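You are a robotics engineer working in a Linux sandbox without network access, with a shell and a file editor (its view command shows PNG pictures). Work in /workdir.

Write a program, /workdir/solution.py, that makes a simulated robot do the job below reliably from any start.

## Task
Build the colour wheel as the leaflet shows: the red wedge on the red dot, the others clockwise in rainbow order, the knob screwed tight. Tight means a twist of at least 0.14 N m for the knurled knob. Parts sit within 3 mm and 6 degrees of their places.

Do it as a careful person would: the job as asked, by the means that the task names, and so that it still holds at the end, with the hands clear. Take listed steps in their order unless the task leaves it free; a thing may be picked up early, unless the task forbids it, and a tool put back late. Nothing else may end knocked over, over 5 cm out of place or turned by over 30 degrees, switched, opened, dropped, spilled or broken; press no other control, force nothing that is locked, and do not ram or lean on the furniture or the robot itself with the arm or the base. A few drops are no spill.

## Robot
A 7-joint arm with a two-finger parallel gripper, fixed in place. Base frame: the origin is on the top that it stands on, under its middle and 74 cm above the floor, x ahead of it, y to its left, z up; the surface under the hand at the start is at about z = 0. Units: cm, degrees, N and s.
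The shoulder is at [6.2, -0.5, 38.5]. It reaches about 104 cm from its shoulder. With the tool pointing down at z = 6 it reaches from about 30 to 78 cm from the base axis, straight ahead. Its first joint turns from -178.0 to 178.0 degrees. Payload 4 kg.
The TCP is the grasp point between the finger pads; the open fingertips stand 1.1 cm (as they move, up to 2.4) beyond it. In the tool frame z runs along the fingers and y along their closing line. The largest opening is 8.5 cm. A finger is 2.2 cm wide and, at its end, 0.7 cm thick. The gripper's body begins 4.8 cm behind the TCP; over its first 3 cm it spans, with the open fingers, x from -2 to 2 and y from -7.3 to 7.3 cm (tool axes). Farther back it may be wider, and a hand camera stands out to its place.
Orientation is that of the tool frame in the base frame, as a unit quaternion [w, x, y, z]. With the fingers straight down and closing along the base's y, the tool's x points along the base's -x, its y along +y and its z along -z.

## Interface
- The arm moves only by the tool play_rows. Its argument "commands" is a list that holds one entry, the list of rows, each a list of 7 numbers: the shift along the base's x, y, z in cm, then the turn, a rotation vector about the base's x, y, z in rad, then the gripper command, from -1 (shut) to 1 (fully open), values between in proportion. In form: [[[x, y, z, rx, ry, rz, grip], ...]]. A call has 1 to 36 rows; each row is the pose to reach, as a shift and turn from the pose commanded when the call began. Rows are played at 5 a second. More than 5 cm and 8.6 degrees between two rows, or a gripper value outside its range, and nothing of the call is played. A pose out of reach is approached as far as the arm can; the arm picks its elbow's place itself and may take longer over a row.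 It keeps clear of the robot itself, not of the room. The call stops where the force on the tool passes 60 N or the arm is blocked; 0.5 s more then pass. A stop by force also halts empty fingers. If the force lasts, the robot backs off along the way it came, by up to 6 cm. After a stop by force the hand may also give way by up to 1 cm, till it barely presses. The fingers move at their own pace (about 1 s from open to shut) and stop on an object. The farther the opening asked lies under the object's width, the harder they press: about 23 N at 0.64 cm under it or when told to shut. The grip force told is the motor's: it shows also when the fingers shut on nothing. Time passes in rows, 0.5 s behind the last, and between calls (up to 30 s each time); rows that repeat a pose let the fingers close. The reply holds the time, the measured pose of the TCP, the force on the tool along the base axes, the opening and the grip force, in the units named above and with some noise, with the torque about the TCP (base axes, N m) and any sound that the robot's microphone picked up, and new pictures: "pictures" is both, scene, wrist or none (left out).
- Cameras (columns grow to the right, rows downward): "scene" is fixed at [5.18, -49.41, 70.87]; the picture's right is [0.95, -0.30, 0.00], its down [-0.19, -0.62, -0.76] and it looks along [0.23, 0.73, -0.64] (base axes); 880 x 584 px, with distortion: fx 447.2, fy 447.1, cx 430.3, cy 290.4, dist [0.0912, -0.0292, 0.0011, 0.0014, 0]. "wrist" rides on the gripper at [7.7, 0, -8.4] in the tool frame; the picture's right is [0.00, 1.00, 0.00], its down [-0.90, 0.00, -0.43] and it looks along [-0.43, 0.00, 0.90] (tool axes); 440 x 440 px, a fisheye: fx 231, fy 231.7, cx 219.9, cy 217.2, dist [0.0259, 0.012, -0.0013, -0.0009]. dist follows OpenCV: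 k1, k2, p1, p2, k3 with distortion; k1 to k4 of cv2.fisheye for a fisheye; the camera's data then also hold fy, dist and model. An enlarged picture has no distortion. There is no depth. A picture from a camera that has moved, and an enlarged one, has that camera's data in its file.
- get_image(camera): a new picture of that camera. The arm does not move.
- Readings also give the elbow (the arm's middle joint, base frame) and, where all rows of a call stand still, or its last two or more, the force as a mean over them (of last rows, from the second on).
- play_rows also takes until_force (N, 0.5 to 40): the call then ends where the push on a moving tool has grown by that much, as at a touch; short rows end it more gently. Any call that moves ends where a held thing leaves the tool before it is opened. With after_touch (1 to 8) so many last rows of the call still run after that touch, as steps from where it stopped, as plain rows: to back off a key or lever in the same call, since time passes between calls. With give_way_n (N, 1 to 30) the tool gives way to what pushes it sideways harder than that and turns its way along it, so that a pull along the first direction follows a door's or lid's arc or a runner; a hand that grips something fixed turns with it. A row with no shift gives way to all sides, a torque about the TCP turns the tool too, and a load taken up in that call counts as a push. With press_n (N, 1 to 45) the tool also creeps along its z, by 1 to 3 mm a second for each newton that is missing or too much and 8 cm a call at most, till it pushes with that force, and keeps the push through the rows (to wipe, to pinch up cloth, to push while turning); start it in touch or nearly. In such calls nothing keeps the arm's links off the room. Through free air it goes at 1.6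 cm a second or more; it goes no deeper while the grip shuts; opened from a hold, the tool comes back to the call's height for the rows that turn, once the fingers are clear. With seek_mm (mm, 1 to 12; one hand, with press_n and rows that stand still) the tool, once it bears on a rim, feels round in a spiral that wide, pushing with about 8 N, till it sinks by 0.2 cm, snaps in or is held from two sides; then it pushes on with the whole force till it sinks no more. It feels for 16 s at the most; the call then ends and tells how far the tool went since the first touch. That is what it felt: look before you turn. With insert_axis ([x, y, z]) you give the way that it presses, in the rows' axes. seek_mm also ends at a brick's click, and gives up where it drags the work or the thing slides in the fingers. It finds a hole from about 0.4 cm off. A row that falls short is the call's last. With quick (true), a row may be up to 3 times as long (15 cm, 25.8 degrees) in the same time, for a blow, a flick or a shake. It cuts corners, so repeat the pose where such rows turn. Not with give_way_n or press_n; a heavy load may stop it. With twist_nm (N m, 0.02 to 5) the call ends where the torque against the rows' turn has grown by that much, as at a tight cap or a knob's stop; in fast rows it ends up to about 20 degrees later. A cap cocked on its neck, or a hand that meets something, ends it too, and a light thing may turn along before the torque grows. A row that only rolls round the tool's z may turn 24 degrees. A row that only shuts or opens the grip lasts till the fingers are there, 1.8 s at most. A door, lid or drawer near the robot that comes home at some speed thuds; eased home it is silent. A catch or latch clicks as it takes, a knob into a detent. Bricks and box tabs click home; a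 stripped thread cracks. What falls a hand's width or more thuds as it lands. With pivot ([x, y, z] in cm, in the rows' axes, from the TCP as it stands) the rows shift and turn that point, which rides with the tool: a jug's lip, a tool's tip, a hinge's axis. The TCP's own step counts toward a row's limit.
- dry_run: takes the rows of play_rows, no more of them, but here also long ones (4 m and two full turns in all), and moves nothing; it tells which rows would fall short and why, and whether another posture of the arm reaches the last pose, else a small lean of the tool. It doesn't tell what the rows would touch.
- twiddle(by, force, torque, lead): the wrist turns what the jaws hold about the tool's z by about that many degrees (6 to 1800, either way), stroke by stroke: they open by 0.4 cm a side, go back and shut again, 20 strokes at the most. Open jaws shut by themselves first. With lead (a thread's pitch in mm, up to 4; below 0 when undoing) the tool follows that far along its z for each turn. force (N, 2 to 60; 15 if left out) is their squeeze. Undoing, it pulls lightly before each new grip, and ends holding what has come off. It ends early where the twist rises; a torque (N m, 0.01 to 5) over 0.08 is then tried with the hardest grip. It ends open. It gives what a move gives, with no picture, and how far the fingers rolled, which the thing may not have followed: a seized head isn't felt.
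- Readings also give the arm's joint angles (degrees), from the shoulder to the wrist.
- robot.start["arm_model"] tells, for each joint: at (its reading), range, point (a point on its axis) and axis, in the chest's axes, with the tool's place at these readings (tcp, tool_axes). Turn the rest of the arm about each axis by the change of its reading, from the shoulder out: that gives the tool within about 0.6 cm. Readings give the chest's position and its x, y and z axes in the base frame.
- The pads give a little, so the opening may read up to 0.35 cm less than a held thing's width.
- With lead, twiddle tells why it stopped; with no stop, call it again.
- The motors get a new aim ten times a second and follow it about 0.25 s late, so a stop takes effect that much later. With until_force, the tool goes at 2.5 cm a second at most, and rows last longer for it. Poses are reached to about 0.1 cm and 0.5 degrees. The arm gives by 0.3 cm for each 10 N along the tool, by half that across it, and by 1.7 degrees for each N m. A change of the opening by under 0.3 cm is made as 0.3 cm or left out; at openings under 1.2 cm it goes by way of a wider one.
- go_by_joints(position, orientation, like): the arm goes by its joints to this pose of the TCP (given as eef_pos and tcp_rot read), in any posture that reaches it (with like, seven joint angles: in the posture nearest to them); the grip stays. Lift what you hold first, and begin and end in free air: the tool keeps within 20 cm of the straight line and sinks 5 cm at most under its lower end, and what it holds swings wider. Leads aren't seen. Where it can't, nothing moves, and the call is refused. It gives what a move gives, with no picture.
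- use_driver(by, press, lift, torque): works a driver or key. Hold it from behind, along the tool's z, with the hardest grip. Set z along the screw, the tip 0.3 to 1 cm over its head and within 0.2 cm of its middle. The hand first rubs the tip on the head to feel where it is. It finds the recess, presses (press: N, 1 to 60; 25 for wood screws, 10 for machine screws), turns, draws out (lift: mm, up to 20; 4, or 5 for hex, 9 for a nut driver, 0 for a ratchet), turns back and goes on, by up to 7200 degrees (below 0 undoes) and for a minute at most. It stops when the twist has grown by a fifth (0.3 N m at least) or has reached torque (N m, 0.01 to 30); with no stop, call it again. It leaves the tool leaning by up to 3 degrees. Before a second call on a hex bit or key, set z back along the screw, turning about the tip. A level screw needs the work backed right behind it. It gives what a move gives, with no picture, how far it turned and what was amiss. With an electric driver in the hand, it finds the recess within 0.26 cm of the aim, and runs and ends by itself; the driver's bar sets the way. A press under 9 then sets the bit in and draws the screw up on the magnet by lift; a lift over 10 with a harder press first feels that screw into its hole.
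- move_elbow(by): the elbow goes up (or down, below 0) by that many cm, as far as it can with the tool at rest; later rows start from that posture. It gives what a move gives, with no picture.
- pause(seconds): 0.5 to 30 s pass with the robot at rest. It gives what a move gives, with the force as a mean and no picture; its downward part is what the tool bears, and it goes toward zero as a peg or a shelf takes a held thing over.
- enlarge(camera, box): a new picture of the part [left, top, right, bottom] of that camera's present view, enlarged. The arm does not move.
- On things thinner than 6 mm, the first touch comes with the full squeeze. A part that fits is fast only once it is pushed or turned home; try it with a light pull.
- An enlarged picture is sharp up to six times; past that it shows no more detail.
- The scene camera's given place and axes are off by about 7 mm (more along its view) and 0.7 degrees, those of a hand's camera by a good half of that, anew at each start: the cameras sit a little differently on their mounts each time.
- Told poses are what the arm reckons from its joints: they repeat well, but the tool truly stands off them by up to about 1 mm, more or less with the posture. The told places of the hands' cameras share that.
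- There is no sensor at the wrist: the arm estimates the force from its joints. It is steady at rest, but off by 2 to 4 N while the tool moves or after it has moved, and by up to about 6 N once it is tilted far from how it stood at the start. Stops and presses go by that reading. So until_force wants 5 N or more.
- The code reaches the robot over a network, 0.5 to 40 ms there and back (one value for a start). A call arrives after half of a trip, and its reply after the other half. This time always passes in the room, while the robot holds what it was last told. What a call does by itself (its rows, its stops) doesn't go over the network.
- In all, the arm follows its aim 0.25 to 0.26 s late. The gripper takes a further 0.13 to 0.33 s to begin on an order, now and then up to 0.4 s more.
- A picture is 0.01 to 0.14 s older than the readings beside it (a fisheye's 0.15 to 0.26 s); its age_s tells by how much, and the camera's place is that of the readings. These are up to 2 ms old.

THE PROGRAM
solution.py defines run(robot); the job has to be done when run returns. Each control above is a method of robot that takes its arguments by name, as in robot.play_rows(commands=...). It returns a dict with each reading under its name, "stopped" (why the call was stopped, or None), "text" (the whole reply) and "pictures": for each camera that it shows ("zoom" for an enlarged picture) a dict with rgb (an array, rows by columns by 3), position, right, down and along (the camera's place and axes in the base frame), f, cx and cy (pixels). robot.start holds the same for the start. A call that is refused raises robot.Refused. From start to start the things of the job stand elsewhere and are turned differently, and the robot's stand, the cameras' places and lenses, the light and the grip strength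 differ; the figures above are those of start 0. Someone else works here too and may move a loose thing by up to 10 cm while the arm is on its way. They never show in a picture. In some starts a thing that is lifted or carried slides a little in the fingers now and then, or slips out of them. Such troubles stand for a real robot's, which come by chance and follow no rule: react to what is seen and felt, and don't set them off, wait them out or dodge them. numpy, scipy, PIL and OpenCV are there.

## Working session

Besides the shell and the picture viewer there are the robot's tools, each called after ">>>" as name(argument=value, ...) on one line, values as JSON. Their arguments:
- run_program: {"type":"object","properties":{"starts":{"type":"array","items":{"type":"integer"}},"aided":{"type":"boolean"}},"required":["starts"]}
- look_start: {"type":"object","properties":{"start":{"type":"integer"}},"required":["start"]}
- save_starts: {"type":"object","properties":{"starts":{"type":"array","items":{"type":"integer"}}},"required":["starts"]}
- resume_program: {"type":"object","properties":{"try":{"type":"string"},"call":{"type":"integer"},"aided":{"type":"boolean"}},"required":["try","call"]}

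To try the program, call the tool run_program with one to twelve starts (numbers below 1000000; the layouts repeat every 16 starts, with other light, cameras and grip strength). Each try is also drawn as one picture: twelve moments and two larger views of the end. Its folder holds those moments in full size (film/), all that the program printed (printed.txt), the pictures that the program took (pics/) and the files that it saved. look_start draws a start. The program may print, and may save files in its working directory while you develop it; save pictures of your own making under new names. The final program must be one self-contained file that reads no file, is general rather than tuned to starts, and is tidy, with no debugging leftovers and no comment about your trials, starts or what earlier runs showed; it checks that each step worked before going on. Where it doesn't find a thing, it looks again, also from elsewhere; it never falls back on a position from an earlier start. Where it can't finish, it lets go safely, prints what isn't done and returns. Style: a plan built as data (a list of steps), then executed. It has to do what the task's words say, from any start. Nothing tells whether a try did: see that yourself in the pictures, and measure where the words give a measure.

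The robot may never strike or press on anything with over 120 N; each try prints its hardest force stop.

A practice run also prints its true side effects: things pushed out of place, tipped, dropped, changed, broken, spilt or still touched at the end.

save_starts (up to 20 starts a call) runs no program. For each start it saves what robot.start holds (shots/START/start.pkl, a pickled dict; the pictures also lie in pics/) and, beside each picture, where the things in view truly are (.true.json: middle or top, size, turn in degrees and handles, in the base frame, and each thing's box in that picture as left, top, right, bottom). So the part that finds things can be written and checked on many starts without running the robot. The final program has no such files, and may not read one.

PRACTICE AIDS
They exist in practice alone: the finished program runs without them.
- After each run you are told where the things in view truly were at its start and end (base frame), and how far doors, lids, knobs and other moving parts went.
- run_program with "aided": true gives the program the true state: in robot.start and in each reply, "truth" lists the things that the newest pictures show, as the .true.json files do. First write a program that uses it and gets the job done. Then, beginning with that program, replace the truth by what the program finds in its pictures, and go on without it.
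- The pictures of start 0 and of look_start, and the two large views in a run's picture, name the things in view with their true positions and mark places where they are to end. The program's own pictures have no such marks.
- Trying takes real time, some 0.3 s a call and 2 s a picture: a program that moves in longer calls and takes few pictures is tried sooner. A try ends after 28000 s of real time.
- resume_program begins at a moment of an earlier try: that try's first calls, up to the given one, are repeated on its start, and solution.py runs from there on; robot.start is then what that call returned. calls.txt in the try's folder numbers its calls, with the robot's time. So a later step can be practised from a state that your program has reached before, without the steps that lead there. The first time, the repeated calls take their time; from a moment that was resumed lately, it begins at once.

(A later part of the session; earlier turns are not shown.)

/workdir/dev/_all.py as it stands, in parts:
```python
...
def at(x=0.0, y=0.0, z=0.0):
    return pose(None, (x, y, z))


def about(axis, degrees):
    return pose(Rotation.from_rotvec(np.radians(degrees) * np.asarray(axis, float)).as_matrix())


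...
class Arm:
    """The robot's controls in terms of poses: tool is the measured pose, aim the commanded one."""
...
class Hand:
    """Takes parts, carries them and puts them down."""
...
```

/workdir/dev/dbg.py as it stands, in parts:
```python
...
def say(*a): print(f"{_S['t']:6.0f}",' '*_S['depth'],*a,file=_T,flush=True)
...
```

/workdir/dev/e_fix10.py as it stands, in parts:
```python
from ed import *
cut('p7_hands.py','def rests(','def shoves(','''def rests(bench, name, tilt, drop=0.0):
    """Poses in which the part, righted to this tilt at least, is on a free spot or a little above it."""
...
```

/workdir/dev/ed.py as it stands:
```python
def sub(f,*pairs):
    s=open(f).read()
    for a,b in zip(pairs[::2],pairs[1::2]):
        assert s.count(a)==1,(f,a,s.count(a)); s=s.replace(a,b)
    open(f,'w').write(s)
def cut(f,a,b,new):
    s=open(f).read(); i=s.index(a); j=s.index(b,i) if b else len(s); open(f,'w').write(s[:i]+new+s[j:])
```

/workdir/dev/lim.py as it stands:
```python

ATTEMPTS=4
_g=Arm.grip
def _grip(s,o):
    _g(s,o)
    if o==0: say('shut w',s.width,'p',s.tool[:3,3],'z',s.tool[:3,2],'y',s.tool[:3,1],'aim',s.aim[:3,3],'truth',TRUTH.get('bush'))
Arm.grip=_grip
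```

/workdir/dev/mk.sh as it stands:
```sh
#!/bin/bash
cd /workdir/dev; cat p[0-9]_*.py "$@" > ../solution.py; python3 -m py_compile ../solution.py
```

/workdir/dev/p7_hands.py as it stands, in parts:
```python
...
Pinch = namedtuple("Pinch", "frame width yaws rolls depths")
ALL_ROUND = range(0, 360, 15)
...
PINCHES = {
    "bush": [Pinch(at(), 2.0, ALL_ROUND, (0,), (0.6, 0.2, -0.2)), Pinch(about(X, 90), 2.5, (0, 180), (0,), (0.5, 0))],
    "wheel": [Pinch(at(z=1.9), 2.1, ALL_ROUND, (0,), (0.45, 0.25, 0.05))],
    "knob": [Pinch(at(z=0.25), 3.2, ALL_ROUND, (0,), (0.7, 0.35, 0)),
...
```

```bash
cd /workdir; grep -v -e '=search' -e 'identify \(wheel\|knob\|stand\)' runs/032_start2001/trace.txt | cut -c1-260 | head -70
```

```text
   132  STEP put the bush on the spindle #2
   132  examine #2 stand [37.11 35.71  0.  ]
   133   ['stopped', 'text', '2.15 times; it has an f, cx and cy of its own', 'truth', 'pictures']
   138   track #6 stand
   138   =track [37.14 35.73  0.07] t0.1 y0.0 err[-0.05  0.03  0.12] T0 dy0.0 
   138  seen_in_seat #6 bush
   138  =seen_in_seat False  
   138  overlook #6 [-2.77 22.99  2.2 ]
   146  =identify bush v[2, 3] m0.64 [-2.46 25.71  0.84] t89.1 y30.0 err[-0.16 -0.09 -0.16] T90 dy0.0 
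   146  examine #11 bush [-2.46 25.71  1.02]
   169   =identify bush v[4, 5] m0.65 [-2.27 25.76  1.15] t89.8 y28.7 err[ 0.03 -0.04  0.15] T90 dy0.0 
   169  =choose_grasp bush goals12 z4.4 none 
   169  =choose_grasp bush goals24 z1.2 none 
   169  =choose_grasp bush goals24 z1.6 none 
   169  =choose_grasp bush goals24 z1.0 c8.3+5.4 w2.5 o3.6 pitch90 roll0 tilt52 q[ 42.  64. -30.  86.  -2.  78. 143.] 
   169  pick #16 bush
   180   track #20 bush
   180   =track [-2.25 25.83  1.08] t90.1 y29.1 err[0.05 0.03 0.08] T90 dy0.0 
   194   shut w 2.48 p [-0.57 26.77  2.54] z [-0.69 -0.39 -0.61] y [-0.49  0.87 -0.  ] aim [-0.58 26.76  2.57] truth {'name': 'brass bush', 'centre': [-2.3, 25.8, 1.0], 'size': [2.0, 1.9, 2.5], 'yaw': -151.0, 'tilt': 90, 'foot_top_z': [-0.3, 2.2]}
   200  =pick w2.48 
   200  set_down #27 bush
   205   #28 go_by_joints {} -> the held thing left the tool; the commanded pose is now the measured one | p [16.23 33.36 14.77] F [-1.4, 0.0, 2.1] w 0.0 q [ 30.  51. -31. 106.  -5.  50. 115.]  {}
   206   !! the part slipped from the fingers
   206  recover #29 
   206  STEP put the bush on the spindle #29
   206  examine #29 stand [37.14 35.73  0.07]
   215   track #35 stand
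   215   =track [37.29 35.72  0.08] t0.1 y-0.0 err[0.1  0.02 0.13] T0 dy0.0 
   215  seen_in_seat #35 bush
   215  =seen_in_seat False err[13.6  10.12  3.38] T90 dy0.0 
   215  overlook #35 [16.2  33.35  2.2 ]
   222  =identify bush v[9, 10] m0.59 [23.65 25.51  0.65] t89.9 y8.6 err[-0.05 -0.09 -0.35] T90 dy0.0 
   222  examine #40 bush [23.65 25.51  0.65]
   243   =identify bush v[11, 12] m0.64 [23.69 25.54  1.16] t89.9 y8.6 err[-0.01 -0.06  0.16] T90 dy0.0 
   243  =choose_grasp bush goals12 z4.4 c8.0+3.3 w2.0 o3.8 pitch70 roll0 tilt20 q[ 33.  31.   0. 138. -72.  21. -45.] 
   243  pick #44 bush
   254   track #47 bush
   254   =track [23.66 25.61  1.09] t90.1 y8.5 err[-0.04  0.01  0.09] T90 dy0.0 
   266   shut w 2.0 p [23.96 24.81  3.22] z [-0.13  0.33 -0.93] y [-0.99 -0.15  0.08] aim [23.93 24.85  3.2 ] truth {'name': 'brass bush', 'centre': [23.7, 25.6, 1.0], 'size': [2.0, 1.9, 2.5], 'yaw': 9.0, 'tilt': 90, 'foot_top_z': [-0.3, 2.2]}
   270  =pick w2.0 
   275  #56 go_by_joints {} -> the held thing left the tool; the commanded pose is now the measured one | p [42.04 16.28 16.01] F [-1.0, 0.0, 1.0] w 0.0 q [ 27.  29.   3. 131. -19.   5. -20.]  {}
   276  recover #57 
   276  STEP put the bush on the spindle #57
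   276  examine #57 stand [37.29 35.72  0.08]
   285   track #62 stand
   285   =track [37.08 35.66  0.02] t0.1 y-0.0 err[-0.12 -0.03  0.07] T0 dy0.0 
   285  seen_in_seat #62 bush
   285  =seen_in_seat False err[-13.62  18.47   3.32] T90 dy0.0 
   285  overlook #62 [42.07 16.23  2.2 ]
   292  =identify orange v[16, 17] m0.56 [51.91 29.64  2.5 ] t1.1 y56.1 err[ 0.01 -0.06  0.3 ] T0 dy0.1 
   292  =identify green v[16, 17] m0.52 [57.92 20.03  2.46] t2.0 y-92.1 err[0.02 0.03 0.26] T0 dy-0.1 
   292  =identify bush v[16, 17] m0.55 [51.1  17.64  1.23] t77.7 y0.2 err[0.4  0.44 0.23] T90 dy0.0 
   292  examine #66 bush [51.1  17.64  1.24]
   303   =identify bush v[18, 19] m0.36 [50.46 17.15  0.88] t86.7 y68.8 err[-0.24 -0.05 -0.12] T90 dy0.0 
   303   =identify bush v[18, 19] m0.19 [51.33 18.01  3.31] t79.8 y4.8 err[0.63 0.81 2.31] T90 dy0.0 
   303  overlook #70 [51.1  17.64  2.2 ]
   309  examine #74 bush [50.6  17.14  2.2 ]
   315   =identify bush v[22, 23] m0.66 [50.61 17.14  1.11] t90.0 y88.6 err[-0.09 -0.06  0.11] T90 dy0.0 
   315  =choose_grasp bush goals12 z4.3 none 
   315  =choose_grasp bush goals24 z1.2 none 
   315  =choose_grasp bush goals24 z1.6 none 
   315  =choose_grasp bush goals24 z1.0 c7.2+0.8 w2.5 o4.3 pitch90 roll0 tilt32 q[43. 60.  0. 65. 23. 79. 36.] 
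   315  pick #78 bush
   326   track #82 bush
   326   =track [50.62 17.27  1.15] t89.8 y91.1 err[-0.08  0.07  0.15] T90 dy0.0 
   339   shut w 2.48 p [50.72 18.56  3.17] z [-0.02 -0.53 -0.85] y [ 1.   -0.03 -0.01] aim [50.68 18.54  3.2 ] truth {'name': 'brass bush', 'centre': [50.7, 17.2, 1.0], 'size': [2.0, 1.9, 2.5], 'yaw': 88.0, 'tilt': 90, 'foot_top_z': [-0.4, 2.3]}
   344  =pick w2.48 
   344  set_down #90 bush
   356   #94 play_rows {'until_force': 6} -> stopped in row 16: the force on the tool changed by as much as was asked; the commanded pose now lies on the row's line, as far along as the tool got | p [45.   19.28  3.1 ] F [-1.3, 1.0, 3.5] w 2.48 q [  8.  84.  -
   364  examine #97 bush [43.13 20.04  1.8 ]
```

```bash
cd /workdir; grep -v -e '=search' -e 'identify \(wheel\|knob\|stand\)' runs/032_start2001/trace.txt | cut -c1-200 | tail -n +71 | head -30; cd dev; cat > force.py <<'E'

_cg=choose_grasp; _done=set()
def choose_grasp(b,n,g,q,f,kind=grasps): return _cg(b,n,g,q,f,kind) if n in _done or kind is loose_grasps else None
_sd=Hand.set_down
def _set_down(s): _done.add(s.name); _sd(s)
Hand.set_down=_set_down
E
./mk.sh dbg.py res.py lim.py force.py
```

```text
   375   =identify bush v[25, 26] m0.74 [42.67 20.7   1.18] t90.0 y25.2 err[-0.03 -0.    0.18] T90 dy0.0 
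   375  =choose_grasp bush goals12 z4.3 c7.5+1.1 w2.0 o3.8 pitch55 roll0 tilt35 q[ -5.  48.   0. 101. -37.  56. -31.] 
   375  pick #103 bush
   382   track #106 bush
   382   =track [42.66 20.78  1.04] t90.4 y24.9 err[-0.04  0.08  0.04] T90 dy0.0 
   395   shut w 2.0 p [43.2  19.6   2.84] z [-0.23  0.54 -0.81] y [-0.9  -0.43 -0.03] aim [43.18 19.53  2.85] truth {'name': 'brass bush', 'centre': [42.7, 20.7, 1.0], 'size': [2.0, 1.9, 2.5], 'yaw': 
   400  =pick w2.0 
   409  regard_held #116 
   409   =refine steady m0.88 d[ 0.05  0.04 -0.07] r[0.07 1.25 0.1 ] 
   409  =regard_held [37.08 35.67 13.09] t1.1 y-150.3 err[ 0.08 -0.13  0.09] T179 dy0.0 
   409  track #118 stand
   409  =track [37.18 35.57  0.05] t0.1 y-0.0 err[-0.02 -0.13  0.1 ] T0 dy0.0 
   409  sink #118 
   428   #127 play_rows {'until_force': 6} -> stopped in row 32: the force on the tool changed by as much as was asked; the commanded pose now lies on the row's line, as far along as the tool got | p 
   428  =sink True short[ 0.01  0.01 -0.07] 
   435  seen_in_seat #131 bush
   435  =seen_in_seat True err[-0.02 -0.13  0.05] T180 dy0.0 
   435  real 172 cpu 62
```

>>> resume_program(try="029_start2001", call=49, aided=true)

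```text
start 2001: the program ran to its end; ended at 333 s after 94 calls; force stops 0; side effects: none; picture: runs/033_start2001/film.png
truly, at the start (base frame, cm): spindle stand middle [37.2, 35.7, 4.6], turned -134.0 degrees; brass bush middle [-2.8, 23.0, 1.3], turned 22.0 degrees; pocket wheel middle [11.2, 35.9, 2.5], turned 50.0 degrees; red wedge middle [68.7, 36.4, 2.2], turned 8.0 degrees; orange wedge middle [51.9, 29.7, 2.2], turned -34.0 degrees; yellow wedge middle [57.0, 43.2, 2.2], turned -53.0 degrees; green wedge middle [57.9, 20.0, 2.2], turned 178.0 degrees; teal wedge middle [69.8, 43.3, 2.2], turned -4.0 degrees; blue wedge middle [68.7, 27.4, 2.2], turned -9.0 degrees; purple wedge middle [61.2, 31.9, 2.2], turned 3.0 degrees; knurled knob middle [15.2, 23.1, 2.2], turned 0.0 degrees; wheel board middle [11.2, 31.9, 0.6], turned 0.0 degrees; blue t-shirt middle [-13.6, 43.8, 3.5], its own corners (two of the hem, then the upper outer ends) [[-14.1, 35.8, 0.2], [-15.9, 43.4, 0.1], [-3.8, 45.5, 0.1], [-20.9, 37.8, 0.3]], the middle of its top edge [-8.3, 53.1, 0.2], 17% lying open; colour wheel leaflet middle [35.2, 58.5, 13.3], turned 0.0 degrees
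truly, at the end (base frame, cm): spindle stand middle [37.2, 35.7, 4.6], turned -134.0 degrees; brass bush middle [37.1, 35.7, 4.3], turned 143.0 degrees; pocket wheel middle [11.2, 35.9, 2.5], turned 50.0 degrees; red wedge middle [68.7, 36.4, 2.2], turned 8.0 degrees; orange wedge middle [51.9, 29.7, 2.2], turned -34.0 degrees; yellow wedge middle [57.0, 43.2, 2.2], turned -53.0 degrees; green wedge middle [57.9, 20.0, 2.2], turned 178.0 degrees; teal wedge middle [69.8, 43.3, 2.2], turned -4.0 degrees; blue wedge middle [68.7, 27.4, 2.2], turned -9.0 degrees; purple wedge middle [61.2, 31.9, 2.2], turned 3.0 degrees; knurled knob middle [15.2, 23.1, 2.2], turned 0.0 degrees; colour wheel leaflet middle [35.2, 58.5, 13.3], turned 0.0 degrees; wedge board middle [61.2, 32.0, 0.6], turned 0.0 degrees; wheel board middle [11.2, 31.9, 0.6], turned 0.0 degrees
Could not put the bush on the spindle yet: the part slipped from the fingers
The colour wheel is built and its knob is tight.
```

```bash
cd /workdir; grep -v -e '=search' -e 'identify \(wheel\|knob\|stand\)' runs/033_start2001/trace.txt | cut -c1-260 | sed -n 9,60p
```

```text
   146  =identify bush v[2, 3] m0.64 [-2.34 25.7   0.9 ] t86.5 y32.1 err[-0.04 -0.1  -0.1 ] T90 dy0.0 
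   146  examine #11 bush [-2.34 25.7   1.07]
   168   =identify bush v[4, 5] m0.68 [-2.22 25.77  1.13] t90.0 y29.1 err[ 0.08 -0.03  0.13] T90 dy0.0 
   168  =choose_grasp bush goals24 z1.2 none 
   168  =choose_grasp bush goals24 z1.6 none 
   168  =choose_grasp bush goals24 z1.0 c7.8+6.3 w2.832166589932527 o3.9 pitch98 roll0 tilt50 q[ 46.  63. -45. 109.   7.  58. 129.] 
   168  pick #16 bush
   179   track #20 bush
   179   =track [-2.21 25.89  1.13] t90.2 y29.1 err[0.09 0.09 0.13] T90 dy0.0 
   191   shut w 2.52 p [-1.22 26.73  2.69] z [-0.58 -0.5  -0.64] y [-0.64  0.77 -0.01] aim [-1.18 26.74  2.62] truth {'name': 'brass bush', 'centre': [-2.4, 25.7, 1.0], 'size': [2.0, 1.9, 2.5], 'yaw': -140.0, 'tilt': 90, 'foot_top_z': [-0.3, 2.2]}
   195  =pick w2.52 
   195  set_down #28 bush
   207   #31 play_rows {'until_force': 6} -> stopped in row 13: the force on the tool changed by as much as was asked; the commanded pose now lies on the row's line, as far along as the tool got | p [44.   18.99  2.7 ] F [-2.3, 1.0, 2.4] w 2.52 q [ -8.  74. -1
   214  examine #34 bush [43.16 19.98  1.15]
   223   =identify bush v[7, 8] m0.56 [42.98 20.24  1.17] t90.0 y-51.0 err[-0.02  0.04  0.17] T90 dy0.0 
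   223  =choose_grasp bush goals12 z4.4 c8.0+1.0 w2.0 o3.8 pitch70 roll0 tilt20 q[35. 52.  0. 78.  6. 70.  1.] 
   223  pick #40 bush
   231   track #43 bush
   231   =track [42.82 20.06  0.82] t90.3 y-51.1 err[-0.18 -0.14 -0.18] T90 dy0.0 
   243   shut w 2.0 p [43.35 20.62  3.  ] z [-0.23 -0.27 -0.94] y [ 0.63 -0.77  0.07] aim [43.37 20.66  2.96] truth {'name': 'brass bush', 'centre': [43.0, 20.1, 1.0], 'size': [2.0, 1.9, 2.5], 'yaw': 129.0, 'tilt': 90, 'foot_top_z': [-0.3, 2.2]}
   245   #51 play_rows {} -> stopped in row 8: the held thing left the tool; the commanded pose is now the measured one | p [44.6  22.12  7.98] F [0.8, 1.2, 0.9] w 0.0 q [34. 57. -0. 85.  7. 59.  0.]  {}
   247   !! the part slipped from the fingers
   247  recover #52 
   250  STEP put the bush on the spindle #53
   250  examine #53 stand [37.15 35.73  0.09]
   258   track #58 stand
   258   =track [37.19 35.74  0.1 ] t0.2 y0.0 err[-0.    0.02  0.15] T0 dy0.0 
   258  seen_in_seat #58 bush
   258  =seen_in_seat False err[-10.     5.82   3.4 ] T90 dy0.0 
   258  overlook #58 [44.58 22.12  2.2 ]
   263  =identify orange v[12, 13] m0.49 [51.79 29.81  2.5 ] t0.1 y56.3 err[-0.11  0.11  0.3 ] T0 dy0.3 
   263  =identify green v[12, 13] m0.58 [57.71 20.12  2.6 ] t0.5 y-92.6 err[-0.19  0.12  0.4 ] T0 dy-0.6 
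   263  =identify purple v[12, 13] m0.63 [61.03 31.96  2.55] t0.4 y93.0 err[-0.17  0.06  0.35] T0 dy-0.0 
   263  =identify bush v[12, 13] m0.63 [47.08 29.94  1.21] t86.5 y88.7 err[-0.12  0.04  0.21] T90 dy0.0 
   263  examine #62 bush [47.08 29.94  1.07]
   276   =identify bush v[14, 15] m0.76 [47.19 29.86  1.14] t89.9 y76.6 err[-0.01 -0.04  0.14] T90 dy0.0 
   276  =choose_grasp bush goals12 z4.4 c8.0+1.4 w2.0 o3.8 pitch70 roll0 tilt22 q[ 22.  50.   0.  84. -22.  59. -19.] 
   276  pick #66 bush
   281   track #69 bush
   281   =track [47.21 29.88  1.15] t90.2 y75.2 err[ 0.01 -0.02  0.15] T90 dy0.0 
   293   shut w 1.92 p [47.9  29.4   3.27] z [-0.3   0.23 -0.93] y [-0.21 -0.96 -0.17] aim [47.93 29.38  3.19] truth {'name': 'brass bush', 'centre': [47.2, 30.0, 1.0], 'size': [2.0, 1.9, 2.5], 'yaw': 76.0, 'tilt': 90, 'foot_top_z': [-0.4, 2.3]}
   297  =pick w1.92 
   307  regard_held #79 
   307   =refine steady m0.71 d[-0.    0.03  0.02] r[0.02 0.71 0.04] 
   307  =regard_held [37.16 35.84 13.41] t1.7 y-90.0 err[ 0.06 -0.16  0.01] T2 dy0.0 
   307  track #81 stand
   307  =track [37.23 35.54  0.05] t0.2 y0.0 err[ 0.04 -0.17  0.1 ] T0 dy0.0 
   307  sink #81 
   326   #90 play_rows {'until_force': 6} -> stopped in row 33: the force on the tool changed by as much as was asked; the commanded pose now lies on the row's line, as far along as the tool got | p [37.79 33.41  5.21] F [-1.5, 1.4, 1.9] w 1.92 q [  7.  77.  -
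   326  =sink True short[ 0.    0.05 -0.09] 
   333  seen_in_seat #94 bush
   333  =seen_in_seat True err[ 0.14 -0.17  0.05] T0 dy0.0 
```

```bash
cd /workdir/dev; python - <<'E'
from ed import sub,cut
sub('p7_hands.py',
'''    "bush": [Pinch(at(), 2.0, ALL_ROUND, (0,), (0.6, 0.2, -0.2)), Pinch(about(X, 90), 2.5, (0, 180), (0,), (0.5, 0))],
''','''    "bush": [Pinch(at(), 2.0, ALL_ROUND, (0,), (0.6, 0.4, 0.2, 0, -0.2)),
             Pinch(about(X, 90), 2.5, (0, 180), (0,), (0.5, 0.25, 0))],
''')
E
(timeout 560 python t24.py 0 1 2 3 4 5 6 7 > a.txt &  timeout 560 python t24.py 8 9 10 11 12 13 14 15 > b.txt; wait); cat a.txt b.txt | cut -c1-260
```

```text
0 | legs | 52 | red c1.4+3.9 | GAP pick red 0.3 | grasp yellow 12s | yellow c3.3+7.4 | grasp teal 14s | teal c3.1+6.9 | blue c1.4+5.0
1 | legs | 54 | bush c4.7+10.3 | GAP pick bush 0.1 | GAP put red 0.6 | GAP put blue 0.3 | GAP put purple 0.3
2 | legs | 53 | bush c3.1+8.6 | wheel c0.7+5.0 | GAP pick wheel 0.4 | GAP put red 0.4 | yellow c5.7+1.3 | GAP put yellow 0.5
3 | legs | 52 | bush c4.7+6.2 | wheel c0.7+7.6
4 | legs | 51 | GAP pick red 1.0 | yellow c1.4+5.9 | blue c1.4+5.0
5 | legs | 54 | red c0.0+8.1 | grasp yellow 18s | yellow c4.1+8.1 | GAP pick yellow 0.2 | blue c1.4+4.1
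6 | legs | 51 | GAP pick red 1.0 | grasp yellow 16s | yellow c8.4+1.1 | GAP put yellow 0.6 | blue c1.4+4.1
7 | legs | 53 | GAP put orange 0.8 | vp yellow 2.0s | grasp yellow 17s | yellow c4.7+7.1 | GAP pick yellow 0.2
8 | legs | 55 | GAP put orange 0.7 | yellow c3.1+6.2 | GAP pick yellow 0.7 | teal c3.1+3.4 | GAP put teal 0.4
9 | legs | 53 | yellow c5.1+2.1 | GAP put yellow 0.1
10 | legs | 49 | yellow c2.7+4.7 | GAP pick yellow 0.2 | green c1.4+4.6 | blue c1.4+5.0
11 | legs | 52 | red c0.0+6.7 | yellow c2.4+6.0 | GAP pick teal 0.0
12 | legs | 52 | GAP pick red 1.0 | yellow c3.1+5.8 | carry yellow:+11cm,2legs,0.2s | blue c1.4+5.0
13 | legs | 49 | yellow c4.1+2.3
14 | legs | 52 | yellow c5.1+1.4
15 | legs | 50 | GAP pick red 1.0 | teal c3.1+3.1 | blue c1.4+4.1
```

```bash
cd /workdir/dev; cat > shut.py <<'E'

_g=Arm.grip
def _grip(s,o):
    _g(s,o)
    if o==0: say('shut w',s.width,'p',s.tool[:3,3],'z',s.tool[:3,2],'aim',s.aim[:3,3])
Arm.grip=_grip
E
./mk.sh dbg.py shut.py
```

```text
(no output)
```

>>> run_program(starts=[3009,3010,3011,3025,3026,3027,3013,3041,3008,3019,3021,3015])

```text
start 3009: the program ran to its end; ended at 1150 s after 484 calls; force stops 0; side effects: none; picture: runs/034_start3009/film.png
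truly, at the start (base frame, cm): spindle stand middle [37.2, 35.7, 4.6], turned -134.0 degrees; pocket wheel middle [11.2, 35.9, 2.5], turned 50.0 degrees; red wedge middle [68.7, 36.4, 2.2], turned 8.0 degrees; orange wedge middle [51.9, 29.7, 2.2], turned -34.0 degrees; yellow wedge middle [57.0, 43.2, 2.2], turned -53.0 degrees; green wedge middle [57.9, 20.0, 2.2], turned 178.0 degrees; teal wedge middle [69.8, 43.3, 2.2], turned -4.0 degrees; blue wedge middle [68.7, 27.4, 2.2], turned -9.0 degrees; purple wedge middle [61.2, 31.9, 2.2], turned 3.0 degrees; knurled knob middle [15.2, 23.1, 2.2], turned 0.0 degrees; wedge board middle [61.2, 32.0, 0.6], turned 0.0 degrees
truly, at the end (base frame, cm): spindle stand middle [37.2, 35.7, 4.6], turned -134.0 degrees; pocket wheel middle [37.2, 35.7, 6.8], turned -1.0 degrees; red wedge middle [37.3, 40.9, 6.9], turned -1.0 degrees; orange wedge middle [41.4, 38.8, 6.9], turned -52.0 degrees; yellow wedge middle [42.2, 34.5, 6.9], turned -104.0 degrees; green wedge middle [39.4, 31.1, 6.9], turned -155.0 degrees; teal wedge middle [34.9, 31.1, 6.9], turned 153.0 degrees; blue wedge middle [32.2, 34.6, 6.9], turned 102.0 degrees; purple wedge middle [33.2, 39.0, 6.9], turned 51.0 degrees; knurled knob middle [37.2, 35.7, 9.2], turned -63.0 degrees; colour wheel leaflet middle [35.2, 58.5, 13.3], turned 0.0 degrees; wheel board middle [11.2, 31.9, 0.6], turned 0.0 degrees; wedge board middle [61.2, 32.0, 0.6], turned 0.0 degrees
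Could not put the orange wedge in its pocket yet: the part slipped from the fingers
Could not put the orange wedge in its pocket yet: the fingers closed badly at the orange
The colour wheel is built and its knob is tight.

start 3010: the program ran to its end; ended at 1229 s after 481 calls; force stops 0; side effects: none; picture: runs/034_start3010/film.png
truly, at the start (base frame, cm): spindle stand middle [32.6, -36.9, 4.6], turned -80.0 degrees; brass bush middle [16.8, -6.3, 1.3], turned 0.0 degrees; pocket wheel middle [38.9, -15.5, 2.5], turned 95.0 degrees; red wedge middle [36.4, -68.7, 2.2], turned -82.0 degrees; orange wedge middle [27.2, -49.2, 2.1], turned -32.0 degrees; yellow wedge middle [46.2, -70.6, 1.8], turned -121.0 degrees; green wedge middle [18.0, -50.4, 1.9], turned 41.0 degrees; teal wedge middle [41.9, -49.0, 2.0], turned 30.0 degrees; blue wedge middle [27.4, -68.7, 2.2], turned -99.0 degrees; purple wedge middle [27.9, -59.3, 2.2], turned -20.0 degrees; knurled knob middle [26.4, -11.9, 2.2], turned 137.0 degrees; wheel board middle [31.9, -11.2, 0.6], turned -90.0 degrees; colour wheel leaflet middle [58.5, -35.2, 13.3], turned -90.0 degrees
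truly, at the end (base frame, cm): spindle stand middle [32.5, -37.0, 4.6], turned -80.0 degrees; pocket wheel middle [32.6, -36.9, 6.8], turned 90.0 degrees; red wedge middle [27.4, -37.0, 6.9], turned 90.0 degrees; orange wedge middle [29.3, -32.9, 6.9], turned 39.0 degrees; yellow wedge middle [33.7, -31.9, 6.9], turned -13.0 degrees; green wedge middle [37.2, -34.7, 6.9], turned -63.0 degrees; teal wedge middle [37.3, -39.1, 6.9], turned -115.0 degrees; blue wedge middle [33.7, -42.0, 6.9], turned -167.0 degrees; purple wedge middle [29.3, -41.0, 6.9], turned 142.0 degrees; knurled knob middle [32.5, -37.0, 9.2], turned 82.0 degrees; wedge board middle [32.0, -61.2, 0.6], turned -90.0 degrees; colour wheel leaflet middle [58.5, -35.2, 13.3], turned -90.0 degrees; wheel board middle [31.9, -11.2, 0.6], turned -90.0 degrees
Could not put the teal wedge in its pocket yet: the teal sits too badly in the fingers to be fitted
The colour wheel is built and its knob is tight.

start 3011: the program ran to its end; ended at 1053 s after 415 calls; force stops 0; side effects: none; picture: runs/034_start3011/film.png
truly, at the start (base frame, cm): spindle stand middle [28.0, -34.2, 4.6], turned 82.0 degrees; brass bush middle [14.9, -3.5, 1.3], turned 3.0 degrees; pocket wheel middle [36.9, -8.7, 2.5], turned 92.0 degrees; red wedge middle [36.5, -68.7, 2.2], turned -82.0 degrees; orange wedge middle [24.4, -61.1, 2.2], turned -165.0 degrees; yellow wedge middle [44.8, -68.7, 2.2], turned 87.0 degrees; green wedge middle [16.6, -51.3, 1.0], turned 79.0 degrees; teal wedge middle [36.5, -53.7, 2.2], turned -80.0 degrees; blue wedge middle [27.5, -68.7, 2.2], turned -99.0 degrees; purple wedge middle [31.9, -61.2, 2.2], turned -87.0 degrees; knurled knob middle [22.9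, -19.4, 2.2], turned -4.0 degrees; wedge board middle [32.0, -61.2, 0.6], turned -90.0 degrees
truly, at the end (base frame, cm): spindle stand middle [28.0, -34.3, 4.6], turned 80.0 degrees; pocket wheel middle [28.1, -34.3, 6.8], turned 27.0 degrees; red wedge middle [25.8, -29.7, 6.9], turned 27.0 degrees; orange wedge middle [30.2, -29.7, 6.9], turned -24.0 degrees; yellow wedge middle [33.1, -33.0, 6.9], turned -76.0 degrees; green wedge middle [32.2, -37.4, 6.9], turned -127.0 degrees; teal wedge middle [28.1, -39.4, 6.9], turned -179.0 degrees; blue wedge middle [24.1, -37.6, 6.9], turned 130.0 degrees; purple wedge middle [23.0, -33.2, 6.9], turned 78.0 degrees; knurled knob middle [28.0, -34.3, 9.2], turned -37.0 degrees; wedge board middle [32.0, -61.2, 0.6], turned -90.0 degrees; wheel board middle [32.6, -10.3, 0.6], turned -92.0 degrees; colour wheel leaflet middle [58.0, -37.6, 13.3], turned -92.0 degrees
The colour wheel is built and its knob is tight.

start 3025: the program ran to its end; ended at 1129 s after 473 calls; force stops 0; side effects: none; picture: runs/034_start3025/film.png
truly, at the start (base frame, cm): spindle stand middle [37.2, 35.7, 4.6], turned -134.0 degrees; pocket wheel middle [11.2, 35.9, 2.5], turned 50.0 degrees; red wedge middle [68.7, 36.4, 2.2], turned 8.0 degrees; orange wedge middle [51.9, 29.7, 2.2], turned -34.0 degrees; yellow wedge middle [57.0, 43.2, 2.2], turned -53.0 degrees; green wedge middle [57.9, 20.0, 2.2], turned 178.0 degrees; teal wedge middle [69.8, 43.3, 2.2], turned -4.0 degrees; blue wedge middle [68.7, 27.4, 2.2], turned -9.0 degrees; purple wedge middle [61.2, 31.9, 2.2], turned 3.0 degrees; knurled knob middle [15.2, 23.1, 2.2], turned 0.0 degrees
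truly, at the end (base frame, cm): spindle stand middle [37.2, 35.7, 4.6], turned -135.0 degrees; pocket wheel middle [37.2, 35.8, 6.8], turned 30.0 degrees; red wedge middle [34.7, 40.2, 6.9], turned 30.0 degrees; orange wedge middle [39.1, 40.5, 6.9], turned -22.0 degrees; yellow wedge middle [42.2, 37.3, 6.9], turned -73.0 degrees; green wedge middle [41.4, 32.8, 6.9], turned -125.0 degrees; teal wedge middle [37.6, 30.6, 6.9], turned -177.0 degrees; blue wedge middle [33.4, 32.3, 6.9], turned 133.0 degrees; purple wedge middle [32.2, 36.6, 6.9], turned 81.0 degrees; knurled knob middle [37.2, 35.7, 9.2], turned -61.0 degrees; wedge board middle [61.2, 32.0, 0.6], turned 0.0 degrees; colour wheel leaflet middle [35.2, 58.5, 13.3], turned 0.0 degrees; wheel board middle [11.2, 31.9, 0.6], turned 0.0 degrees
Could not put the red wedge in its pocket yet: the fingers met something at the red
Could not put the purple wedge in its pocket yet: the part slipped from the fingers
The colour wheel is built and its knob is tight.

start 3026: the program ran to its end; ended at 1282 s after 515 calls; force stops 0; side effects: none; picture: runs/034_start3026/film.png
truly, at the start (base frame, cm): spindle stand middle [32.6, -36.9, 4.6], turned -80.0 degrees; brass bush middle [16.8, -6.3, 1.3], turned 0.0 degrees; pocket wheel middle [38.9, -15.5, 2.5], turned 95.0 degrees; red wedge middle [36.4, -68.7, 2.2], turned -82.0 degrees; orange wedge middle [27.2, -49.2, 2.1], turned -32.0 degrees; yellow wedge middle [46.2, -70.6, 1.8], turned -121.0 degrees; green wedge middle [18.0, -50.4, 1.9], turned 41.0 degrees; teal wedge middle [41.9, -49.0, 2.0], turned 30.0 degrees; blue wedge middle [27.4, -68.7, 2.2], turned -99.0 degrees; purple wedge middle [27.9, -59.3,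 2.2], turned -20.0 degrees; knurled knob middle [26.4, -11.9, 2.2], turned 137.0 degrees
truly, at the end (base frame, cm): spindle stand middle [32.5, -36.9, 4.6], turned -80.0 degrees; pocket wheel middle [32.5, -36.9, 6.8], turned 91.0 degrees; red wedge middle [27.4, -37.0, 6.9], turned 91.0 degrees; orange wedge middle [29.3, -32.9, 6.9], turned 40.0 degrees; yellow wedge middle [33.6, -31.9, 6.9], turned -11.0 degrees; green wedge middle [37.2, -34.6, 6.9], turned -63.0 degrees; teal wedge middle [37.2, -39.1, 6.9], turned -115.0 degrees; blue wedge middle [33.7, -41.9, 6.9], turned -166.0 degrees; purple wedge middle [29.4, -41.0, 6.9], turned 141.0 degrees; knurled knob middle [32.5, -36.9, 9.2], turned 89.0 degrees; wedge board middle [32.0, -61.2, 0.6], turned -90.0 degrees; colour wheel leaflet middle [58.5, -35.2, 13.3], turned -90.0 degrees; wheel board middle [31.9, -11.2, 0.6], turned -90.0 degrees
Could not put the teal wedge in its pocket yet: the teal sits too badly in the fingers to be fitted
The colour wheel is built and its knob is tight.

start 3027: the program ran to its end; ended at 1033 s after 413 calls; force stops 0; side effects: none; picture: runs/034_start3027/film.png
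truly, at the start (base frame, cm): spindle stand middle [28.0, -34.2, 4.6], turned 82.0 degrees; brass bush middle [14.9, -3.5, 1.3], turned 3.0 degrees; pocket wheel middle [36.9, -8.7, 2.5], turned 92.0 degrees; red wedge middle [36.4, -68.7, 2.2], turned -82.0 degrees; orange wedge middle [24.4, -61.1, 2.2], turned -165.0 degrees; yellow wedge middle [44.7, -68.7, 2.2], turned 87.0 degrees; green wedge middle [16.6, -51.3, 1.0], turned 79.0 degrees; teal wedge middle [36.4, -53.7, 2.2], turned -80.0 degrees; blue wedge middle [27.4, -68.7, 2.2], turned -99.0 degrees; purple wedge middle [31.9, -61.2, 2.2], turned -87.0 degrees; knurled knob middle [22.9, -19.4, 2.2], turned -4.0 degrees; wedge board middle [32.0, -61.2, 0.6], turned -90.0 degrees; colour wheel leaflet middle [58.0, -37.7, 13.3], turned -92.0 degrees
truly, at the end (base frame, cm): spindle stand middle [28.0, -34.2, 4.6], turned 82.0 degrees; pocket wheel middle [28.0, -34.3, 6.8], turned -60.0 degrees; red wedge middle [32.5, -31.7, 6.9], turned -60.0 degrees; orange wedge middle [32.8, -36.1, 6.9], turned -111.0 degrees; yellow wedge middle [29.5, -39.1, 6.9], turned -162.0 degrees; green wedge middle [25.2, -38.5, 6.9], turned 146.0 degrees; teal wedge middle [22.9, -34.7, 6.9], turned 94.0 degrees; blue wedge middle [24.5, -30.5, 6.9], turned 43.0 degrees; purple wedge middle [28.8, -29.2, 6.9], turned -8.0 degrees; knurled knob middle [28.0, -34.2, 9.2], turned -30.0 degrees; wedge board middle [32.0, -61.2, 0.6], turned -90.0 degrees; wheel board middle [32.6, -10.3, 0.6], turned -92.0 degrees; colour wheel leaflet middle [58.0, -37.7, 13.3], turned -92.0 degrees
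The colour wheel is built and its knob is tight.

start 3013: the program ran to its end; ended at 1155 s after 453 calls; force stops 0; side effects: none; picture: runs/034_start3013/film.png
truly, at the start (base frame, cm): spindle stand middle [47.4, 17.0, 4.6], turned 104.0 degrees; brass bush middle [64.1, 41.6, 1.0], turned 44.0 degrees; pocket wheel middle [72.7, 21.5, 2.5], turned 48.0 degrees; red wedge middle [34.3, -18.9, 2.2], turned -9.0 degrees; orange wedge middle [43.5, 0.4, 1.9], turned -51.0 degrees; yellow wedge middle [40.1, -25.8, 1.8], turned 147.0 degrees; green wedge middle [29.8, 0.3, 2.2], turned -123.0 degrees; teal wedge middle [50.1, -5.2, 1.8], turned -65.0 degrees; blue wedge middle [27.4, -11.4, 2.2], turned -144.0 degrees; purple wedge middle [35.9, -9.3, 2.2], turned -132.0 degrees; knurled knob middle [62.1, 33.2, 2.2], turned -58.0 degrees; wheel board middle [72.4, 27.3, 0.6], turned -138.0 degrees; colour wheel leaflet middle [74.7, -7.1, 13.3], turned -133.0 degrees
truly, at the end (base frame, cm): spindle stand middle [47.4, 17.0, 4.6], turned 100.0 degrees; pocket wheel middle [47.4, 17.0, 6.8], turned 115.0 degrees; red wedge middle [42.7, 14.8, 6.9], turned 115.0 degrees; orange wedge middle [42.7, 19.2, 6.9], turned 64.0 degrees; yellow wedge middle [46.3, 22.0, 6.9], turned 13.0 degrees; green wedge middle [50.6, 21.0, 6.9], turned -38.0 degrees; teal wedge middle [52.5, 17.0, 6.9], turned -90.0 degrees; blue wedge middle [50.6, 13.0, 6.9], turned -142.0 degrees; purple wedge middle [46.2, 12.0, 6.9], turned 166.0 degrees; knurled knob middle [47.4, 17.0, 9.2], turned -88.0 degrees; wheel board middle [72.4, 27.3, 0.6], turned -138.0 degrees; wedge board middle [35.9, -9.3, 0.6], turned -135.0 degrees; colour wheel leaflet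 middle [74.7, -7.1, 13.3], turned -133.0 degrees
Could not put the yellow wedge in its pocket yet: the yellow sits too badly in the fingers to be fitted
The colour wheel is built and its knob is tight.

start 3041: the program ran to its end; ended at 1072 s after 457 calls; force stops 0; side effects: none; picture: runs/034_start3041/film.png
truly, at the start (base frame, cm): spindle stand middle [37.2, 35.7, 4.6], turned -134.0 degrees; brass bush middle [-2.8, 23.0, 1.3], turned 22.0 degrees; pocket wheel middle [11.2, 35.9, 2.5], turned 50.0 degrees; red wedge middle [68.7, 36.5, 2.2], turned 8.0 degrees; orange wedge middle [51.9, 29.8, 2.2], turned -34.0 degrees; yellow wedge middle [57.0, 43.2, 2.2], turned -53.0 degrees; green wedge middle [57.9, 20.0, 2.2], turned 178.0 degrees; teal wedge middle [69.8, 43.4, 2.2], turned -4.0 degrees; blue wedge middle [68.7, 27.5, 2.2], turned -9.0 degrees; purple wedge middle [61.2, 31.9, 2.2], turned 3.0 degrees; knurled knob middle [15.2, 23.1, 2.2], turned 0.0 degrees; colour wheel leaflet middle [35.2, 58.5, 13.3], turned 0.0 degrees; wheel board middle [11.2, 31.9, 0.6], turned 0.0 degrees; wedge board middle [61.2, 32.0, 0.6], turned 0.0 degrees
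truly, at the end (base frame, cm): spindle stand middle [37.2, 35.7, 4.6], turned -134.0 degrees; pocket wheel middle [37.2, 35.7, 6.8], turned -1.0 degrees; red wedge middle [37.4, 40.9, 6.9], turned 0.0 degrees; orange wedge middle [41.3, 38.8, 6.9], turned -52.0 degrees; yellow wedge middle [42.2, 34.5, 6.9], turned -104.0 degrees; green wedge middle [39.3, 31.1, 6.9], turned -155.0 degrees; teal wedge middle [34.9, 31.2, 6.9], turned 153.0 degrees; blue wedge middle [32.2, 34.6, 6.9], turned 102.0 degrees; purple wedge middle [33.2, 39.0, 6.9], turned 51.0 degrees; knurled knob middle [37.2, 35.7, 9.2], turned -57.0 degrees; wedge board middle [61.2, 32.0, 0.6], turned 0.0 degrees; colour wheel leaflet middle [35.2, 58.5, 13.3], turned 0.0 degrees; wheel board middle [11.2, 31.9, 0.6], turned 0.0 degrees
The colour wheel is built and its knob is tight.

start 3008: the program ran to its end; ended at 1136 s after 446 calls; force stops 0; side effects: none; picture: runs/034_start3008/film.png
truly, at the start (base frame, cm): spindle stand middle [49.0, 17.3, 4.6], turned -54.0 degrees; brass bush middle [72.3, 43.6, 1.3], turned 49.0 degrees; pocket wheel middle [73.3, 24.3, 2.5], turned -84.0 degrees; red wedge middle [37.6, -16.4, 2.2], turned -132.0 degrees; orange wedge middle [45.8, -4.1, 2.2], turned -131.0 degrees; yellow wedge middle [45.0, -20.5, 1.7], turned 44.0 degrees; green wedge middle [38.3, 5.9, 1.9], turned 170.0 degrees; teal wedge middle [39.6, -25.9, 1.7], turned 116.0 degrees; blue wedge middle [27.4, -11.4, 2.2], turned -144.0 degrees; purple wedge middle [35.9, -9.3, 2.2], turned -132.0 degrees; knurled knob middle [56.5, 28.8, 2.2], turned 142.0 degrees; wheel board middle [70.4, 27.0, 0.6], turned -134.0 degrees
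truly, at the end (base frame, cm): spindle stand middle [49.0, 17.3, 4.6], turned -54.0 degrees; pocket wheel middle [49.1, 17.3, 6.8], turned -91.0 degrees; red wedge middle [54.2, 17.2, 6.9], turned -91.0 degrees; orange wedge middle [52.2, 13.3, 6.9], turned -143.0 degrees; yellow wedge middle [47.8, 12.3, 6.9], turned 166.0 degrees; green wedge middle [44.4, 15.2, 6.9], turned 116.0 degrees; teal wedge middle [44.5, 19.6, 6.9], turned 64.0 degrees; blue wedge middle [48.0, 22.3, 6.9], turned 13.0 degrees; purple wedge middle [52.3, 21.3, 6.9], turned -39.0 degrees; knurled knob middle [49.0, 17.3, 9.2], turned 138.0 degrees; wedge board middle [35.9, -9.3, 0.6], turned -135.0 degrees; wheel board middle [70.4, 27.0, 0.6], turned -134.0 degrees; colour wheel leaflet middle [72.3, -9.6, 13.3], turned -137.0 degrees
The colour wheel is built and its knob is tight.

start 3019: the program ran to its end; ended at 1110 s after 457 calls; force stops 0; side effects: none; picture: runs/034_start3019/film.png
truly, at the start (base frame, cm): spindle stand middle [21.4, 44.3, 4.6], turned 165.0 degrees; brass bush middle [17.6, 80.7, 1.3], turned 144.0 degrees; pocket wheel middle [36.4, 62.9, 2.5], turned 94.0 degrees; red wedge middle [35.7, 10.5, 2.2], turned -48.0 degrees; orange wedge middle [31.7, 30.3, 2.2], turned 121.0 degrees; yellow wedge middle [40.8, 18.8, 2.2], turned -86.0 degrees; green wedge middle [21.4, 19.7, 2.2], turned 88.0 degrees; teal wedge middle [39.5, 27.7, 2.2], turned -81.0 degrees; blue wedge middle [27.5, 11.3, 2.2], turned -99.0 degrees; purple wedge middle [32.0, 21.8, 2.2], turned -140.0 degrees; knurled knob middle [17.9, 64.2, 1.5], turned -57.0 degrees; wedge board middle [32.0, 18.8, 0.6], turned -90.0 degrees; colour wheel leaflet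 middle [58.5, 44.8, 13.3], turned -90.0 degrees
truly, at the end (base frame, cm): spindle stand middle [21.4, 44.3, 4.6], turned 165.0 degrees; pocket wheel middle [21.4, 44.4, 6.8], turned 151.0 degrees; red wedge middle [18.9, 39.9, 6.9], turned 152.0 degrees; orange wedge middle [16.3, 43.5, 6.9], turned 100.0 degrees; yellow wedge middle [17.5, 47.8, 6.9], turned 49.0 degrees; green wedge middle [21.6, 49.6, 6.9], turned -3.0 degrees; teal wedge middle [25.5, 47.4, 6.9], turned -55.0 degrees; blue wedge middle [26.3, 43.0, 6.9], turned -106.0 degrees; purple wedge middle [23.4, 39.7, 6.9], turned -158.0 degrees; knurled knob middle [21.4, 44.3, 9.2], turned -43.0 degrees; wheel board middle [31.9, 68.8, 0.6], turned -90.0 degrees; wedge board middle [32.0, 18.8, 0.6], turned -90.0 degrees; colour wheel leaflet middle [58.5, 44.8, 13.3], turned -90.0 degrees
Could not put the wheel on the spindle yet: the fingers closed badly at the wheel
The colour wheel is built and its knob is tight.

start 3021: the program ran to its end; ended at 1169 s after 464 calls; force stops 0; side effects: none; picture: runs/034_start3021/film.png
truly, at the start (base frame, cm): spindle stand middle [32.0, 49.5, 4.6], turned 89.0 degrees; brass bush middle [19.0, 80.4, 2.5], turned -81.0 degrees; pocket wheel middle [35.9, 73.8, 2.5], turned -40.0 degrees; red wedge middle [36.5, 16.3, 2.2], turned -82.0 degrees; orange wedge middle [18.1, 33.0, 1.8], turned 91.0 degrees; yellow wedge middle [44.2, 23.1, 2.2], turned 157.0 degrees; green wedge middle [28.0, 34.8, 2.2], turned -69.0 degrees; teal wedge middle [41.4, 33.1, 2.2], turned -135.0 degrees; blue wedge middle [27.5, 16.3, 2.2], turned -99.0 degrees; purple wedge middle [31.9, 23.8, 2.2], turned -87.0 degrees; knurled knob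 middle [17.1, 67.3, 1.6], turned -90.0 degrees; polishing cloth middle [37.9, -3.6, 3.4], its own corners [[36.3, 7.8, 0.5], [41.8, -1.0, 0.5], [45.3, -10.2, -3.2], [29.3, -1.9, 1.0]], 18% lying open; rag tub middle [40.0, 0.1, 3.5], turned -90.0 degrees; wedge board middle [32.0, 23.8, 0.6], turned -90.0 degrees
truly, at the end (base frame, cm): spindle stand middle [32.0, 49.6, 4.6], turned 89.0 degrees; pocket wheel middle [32.1, 49.6, 6.8], turned -61.0 degrees; red wedge middle [36.5, 52.1, 6.9], turned -61.0 degrees; orange wedge middle [36.9, 47.7, 6.9], turned -112.0 degrees; yellow wedge middle [33.5, 44.7, 6.9], turned -164.0 degrees; green wedge middle [29.1, 45.3, 6.9], turned 145.0 degrees; teal wedge middle [26.9, 49.2, 6.9], turned 95.0 degrees; blue wedge middle [28.6, 53.4, 6.9], turned 43.0 degrees; purple wedge middle [32.9, 54.7, 6.9], turned -9.0 degrees; knurled knob middle [32.0, 49.6, 9.2], turned 143.0 degrees; wedge board middle [32.0, 23.8, 0.6], turned -90.0 degrees; colour wheel leaflet middle [58.2, 51.7, 13.3], turned -91.0 degrees; wheel board middle [31.9, 73.8, 0.6], turned -90.0 degrees
Could not put the teal wedge in its pocket yet: the teal sits too badly in the fingers to be fitted
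The colour wheel is built and its knob is tight.

start 3015: the program ran to its end; ended at 1123 s after 451 calls; force stops 0; side effects: none; picture: runs/034_start3015/film.png
truly, at the start (base frame, cm): spindle stand middle [33.1, 45.5, 4.6], turned -10.0 degrees; brass bush middle [13.8, 69.5, 1.3], turned 139.0 degrees; pocket wheel middle [35.9, 68.8, 2.5], turned -40.0 degrees; red wedge middle [36.5, 11.3, 2.2], turned -82.0 degrees; orange wedge middle [28.1, 29.8, 2.2], turned -32.0 degrees; yellow wedge middle [44.3, 9.0, 2.2], turned -23.0 degrees; green wedge middle [23.2, 18.8, 2.2], turned -95.0 degrees; teal wedge middle [39.3, 27.5, 2.2], turned -136.0 degrees; blue wedge middle [27.5, 11.3, 2.2], turned -99.0 degrees; purple wedge middle [32.0, 18.8, 2.2], turned -87.0 degrees; knurled knob middle [20.0, 62.7, 2.2], turned -146.0 degrees
truly, at the end (base frame, cm): pocket wheel middle [33.0, 45.5, 6.8], turned -96.0 degrees; red wedge middle [38.1, 44.9, 6.9], turned -95.0 degrees; orange wedge middle [35.8, 41.1, 6.9], turned -147.0 degrees; yellow wedge middle [31.4, 40.6, 6.9], turned 161.0 degrees; green wedge middle [28.2, 43.7, 6.9], turned 110.0 degrees; teal wedge middle [28.6, 48.1, 6.9], turned 58.0 degrees; blue wedge middle [32.4, 50.6, 6.9], turned 8.0 degrees; purple wedge middle [36.6, 49.2, 6.9], turned -44.0 degrees; knurled knob middle [33.0, 45.5, 9.2], turned -148.0 degrees; wheel board middle [31.9, 68.8, 0.6], turned -90.0 degrees; colour wheel leaflet middle [58.5, 44.8, 13.3], turned -90.0 degrees; wedge board middle [32.0, 18.8, 0.6], turned -90.0 degrees; blue t-shirt middle [43.9, 93.6, 3.5], its own corners (two of the hem, then the upper outer ends) [[35.8, 94.1, 0.2], [43.4, 95.9, 0.1], [45.5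, 83.7, 0.1], [37.8, 100.9, 0.3]], the middle of its top edge [53.1, 88.3, 0.2], 17% lying open
Could not put the bush on the spindle yet: the part slipped from the fingers
The colour wheel is built and its knob is tight.
```

```bash
cd /workdir/runs; for s in 3010 3026 3013 3021; do echo "== $s"; grep -v -e '=search' -e 'track #' -e 'regard_held #' 034_start$s/trace.txt | grep -B22 'recover #' | cut -c1-190 | grep -e choose -e pick -e regard -e shut -e '!!' -e identify -e steady -e sink| tail -14; done
```

```text
== 3010
   538   shut w 4.28 p [ 17.25 -50.37   4.05] z [ 0.32 -0.   -0.95] aim [ 17.2  -50.38   4.04]
   542  =pick w4.28 
   552   =refine steady m0.67 d[-0.05  0.   -0.02] r[0.12 0.08 0.11] 
   552  =regard_held [ 37.17 -34.75  12.94] t1.9 y26.1  (4s)
   552  sink #241 
   569  =sink True short[ 0.03 -0.1  -0.07] 
   581   =identify teal v[53, 54] m0.65 [ 41.83 -49.07   1.96] t23.6 y124.4  
   581  =choose_grasp teal goals1 z7.0 c4.7+2.6 w4.3 o6.1 pitch14 roll10 tilt10 q[-54.  46.   0.  87.  -1.  37.  90.] 
   581  pick #258 teal
   599   shut w 4.41 p [ 41.57 -48.8    4.16] z [ 0.11 -0.13 -0.99] aim [ 41.59 -48.81   4.15]
   603  =pick w4.41 
   616   =refine steady m0.18 d[-0.01 -0.02 -0.01] r[-0.61  0.05  1.52] 
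   616  =regard_held [ 37.13 -39.12  12.83] t9.4 y-28.5  (4s)
== 3026
   593   shut w 4.32 p [ 17.28 -50.46   4.02] z [ 0.32 -0.   -0.95] aim [ 17.3  -50.48   4.07]
   598  =pick w4.32 
   607   =refine steady m0.70 d[-0.04 -0.04 -0.02] r[ 0.21  0.15 -0.41] 
   607  =regard_held [ 37.21 -34.84  12.83] t1.9 y26.1  (4s)
   607  sink #272 
   624  =sink True short[ 0.01 -0.08  0.03] 
   637   =identify teal v[60, 61] m0.66 [ 41.89 -49.09   2.01] t23.7 y124.4  
   637  =choose_grasp teal goals1 z7.0 c5.7+1.9 w4.3 o5.4 pitch14 roll10 tilt10 q[-54.  46.   0.  88.  -2.  36.  90.] 
   637  pick #289 teal
   658   shut w 4.39 p [ 41.71 -48.71   4.17] z [ 0.11 -0.14 -0.98] aim [ 41.7  -48.77   4.22]
   662  =pick w4.39 
   674   =refine steady m0.19 d[ 0.02 -0.06 -0.01] r[-0.91 -0.08  1.12] 
   674  =regard_held [ 37.14 -39.18  13.31] t7.5 y-29.1  (5s)
== 3013
   316   shut w 4.29 p [44.42  1.41  4.17] z [-0.37 -0.37 -0.85] aim [44.4   1.39  4.16]
   321  =pick w4.29 
   328   =refine steady m0.72 d[ 0.01  0.04 -0.04] r[0.1  0.21 0.08] 
   328  =regard_held [42.7  18.78 12.89] t1.4 y159.0  (4s)
   328  sink #146 
   346  =sink True short[-0.03 -0.01  0.01] 
   367   =identify yellow v[38, 39] m0.65 [ 40.07 -25.89   1.92] t16.0 y-123.9  
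   367  =choose_grasp yellow goals1 z7.0 c7.1+8.0 w4.3 o6.1 pitch28 roll10 tilt14 q[ 12.  46.  60. 127. -73.  33.  64.] (40s)
   367  pick #164 yellow
   416   shut w 4.33 p [ 39.82 -25.34   4.27] z [ 0.11 -0.22 -0.97] aim [ 39.82 -25.33   4.27]
   420  =pick w4.33 
   428   =refine steady m0.19 d[ 0.01  0.07 -0.02] r[ 0.85 -0.58 -1.58] 
   428  =regard_held [45.94 21.85 13.  ] t9.5 y111.8  (4s)
== 3021
   486  =sink False short[0.03 0.   0.58] 
   489   =refine steady m0.64 d[ 0.01  0.   -0.01] r[-0.17  0.14 -0.02] 
   489  =regard_held [29.2  45.2  12.95] t1.3 y-122.7  (4s)
   489  sink #218 
   506  =sink True short[-0.03  0.03 -0.08] 
   520   =identify teal v[54, 55] m0.66 [41.35 33.2   2.17] t0.2 y-44.3  
   520  =choose_grasp teal goals1 z6.9 c4.0+1.2 w4.3 o6.1 pitch7 roll10 tilt12 q[ 53.  38.   0. 108.  22.  30. -27.] (4s)
   520  pick #235 teal
   540   shut w 4.39 p [40.88 33.17  4.33] z [ 0.21 -0.03 -0.98] aim [40.89 33.16  4.34]
   544  =pick w4.39 
   550   =refine steady m0.21 d[ 0.02  0.07 -0.  ] r[ 1.98  0.14 -1.28] 
   550  =regard_held [26.89 48.97 12.92] t9.4 y-172.9  (5s)
```

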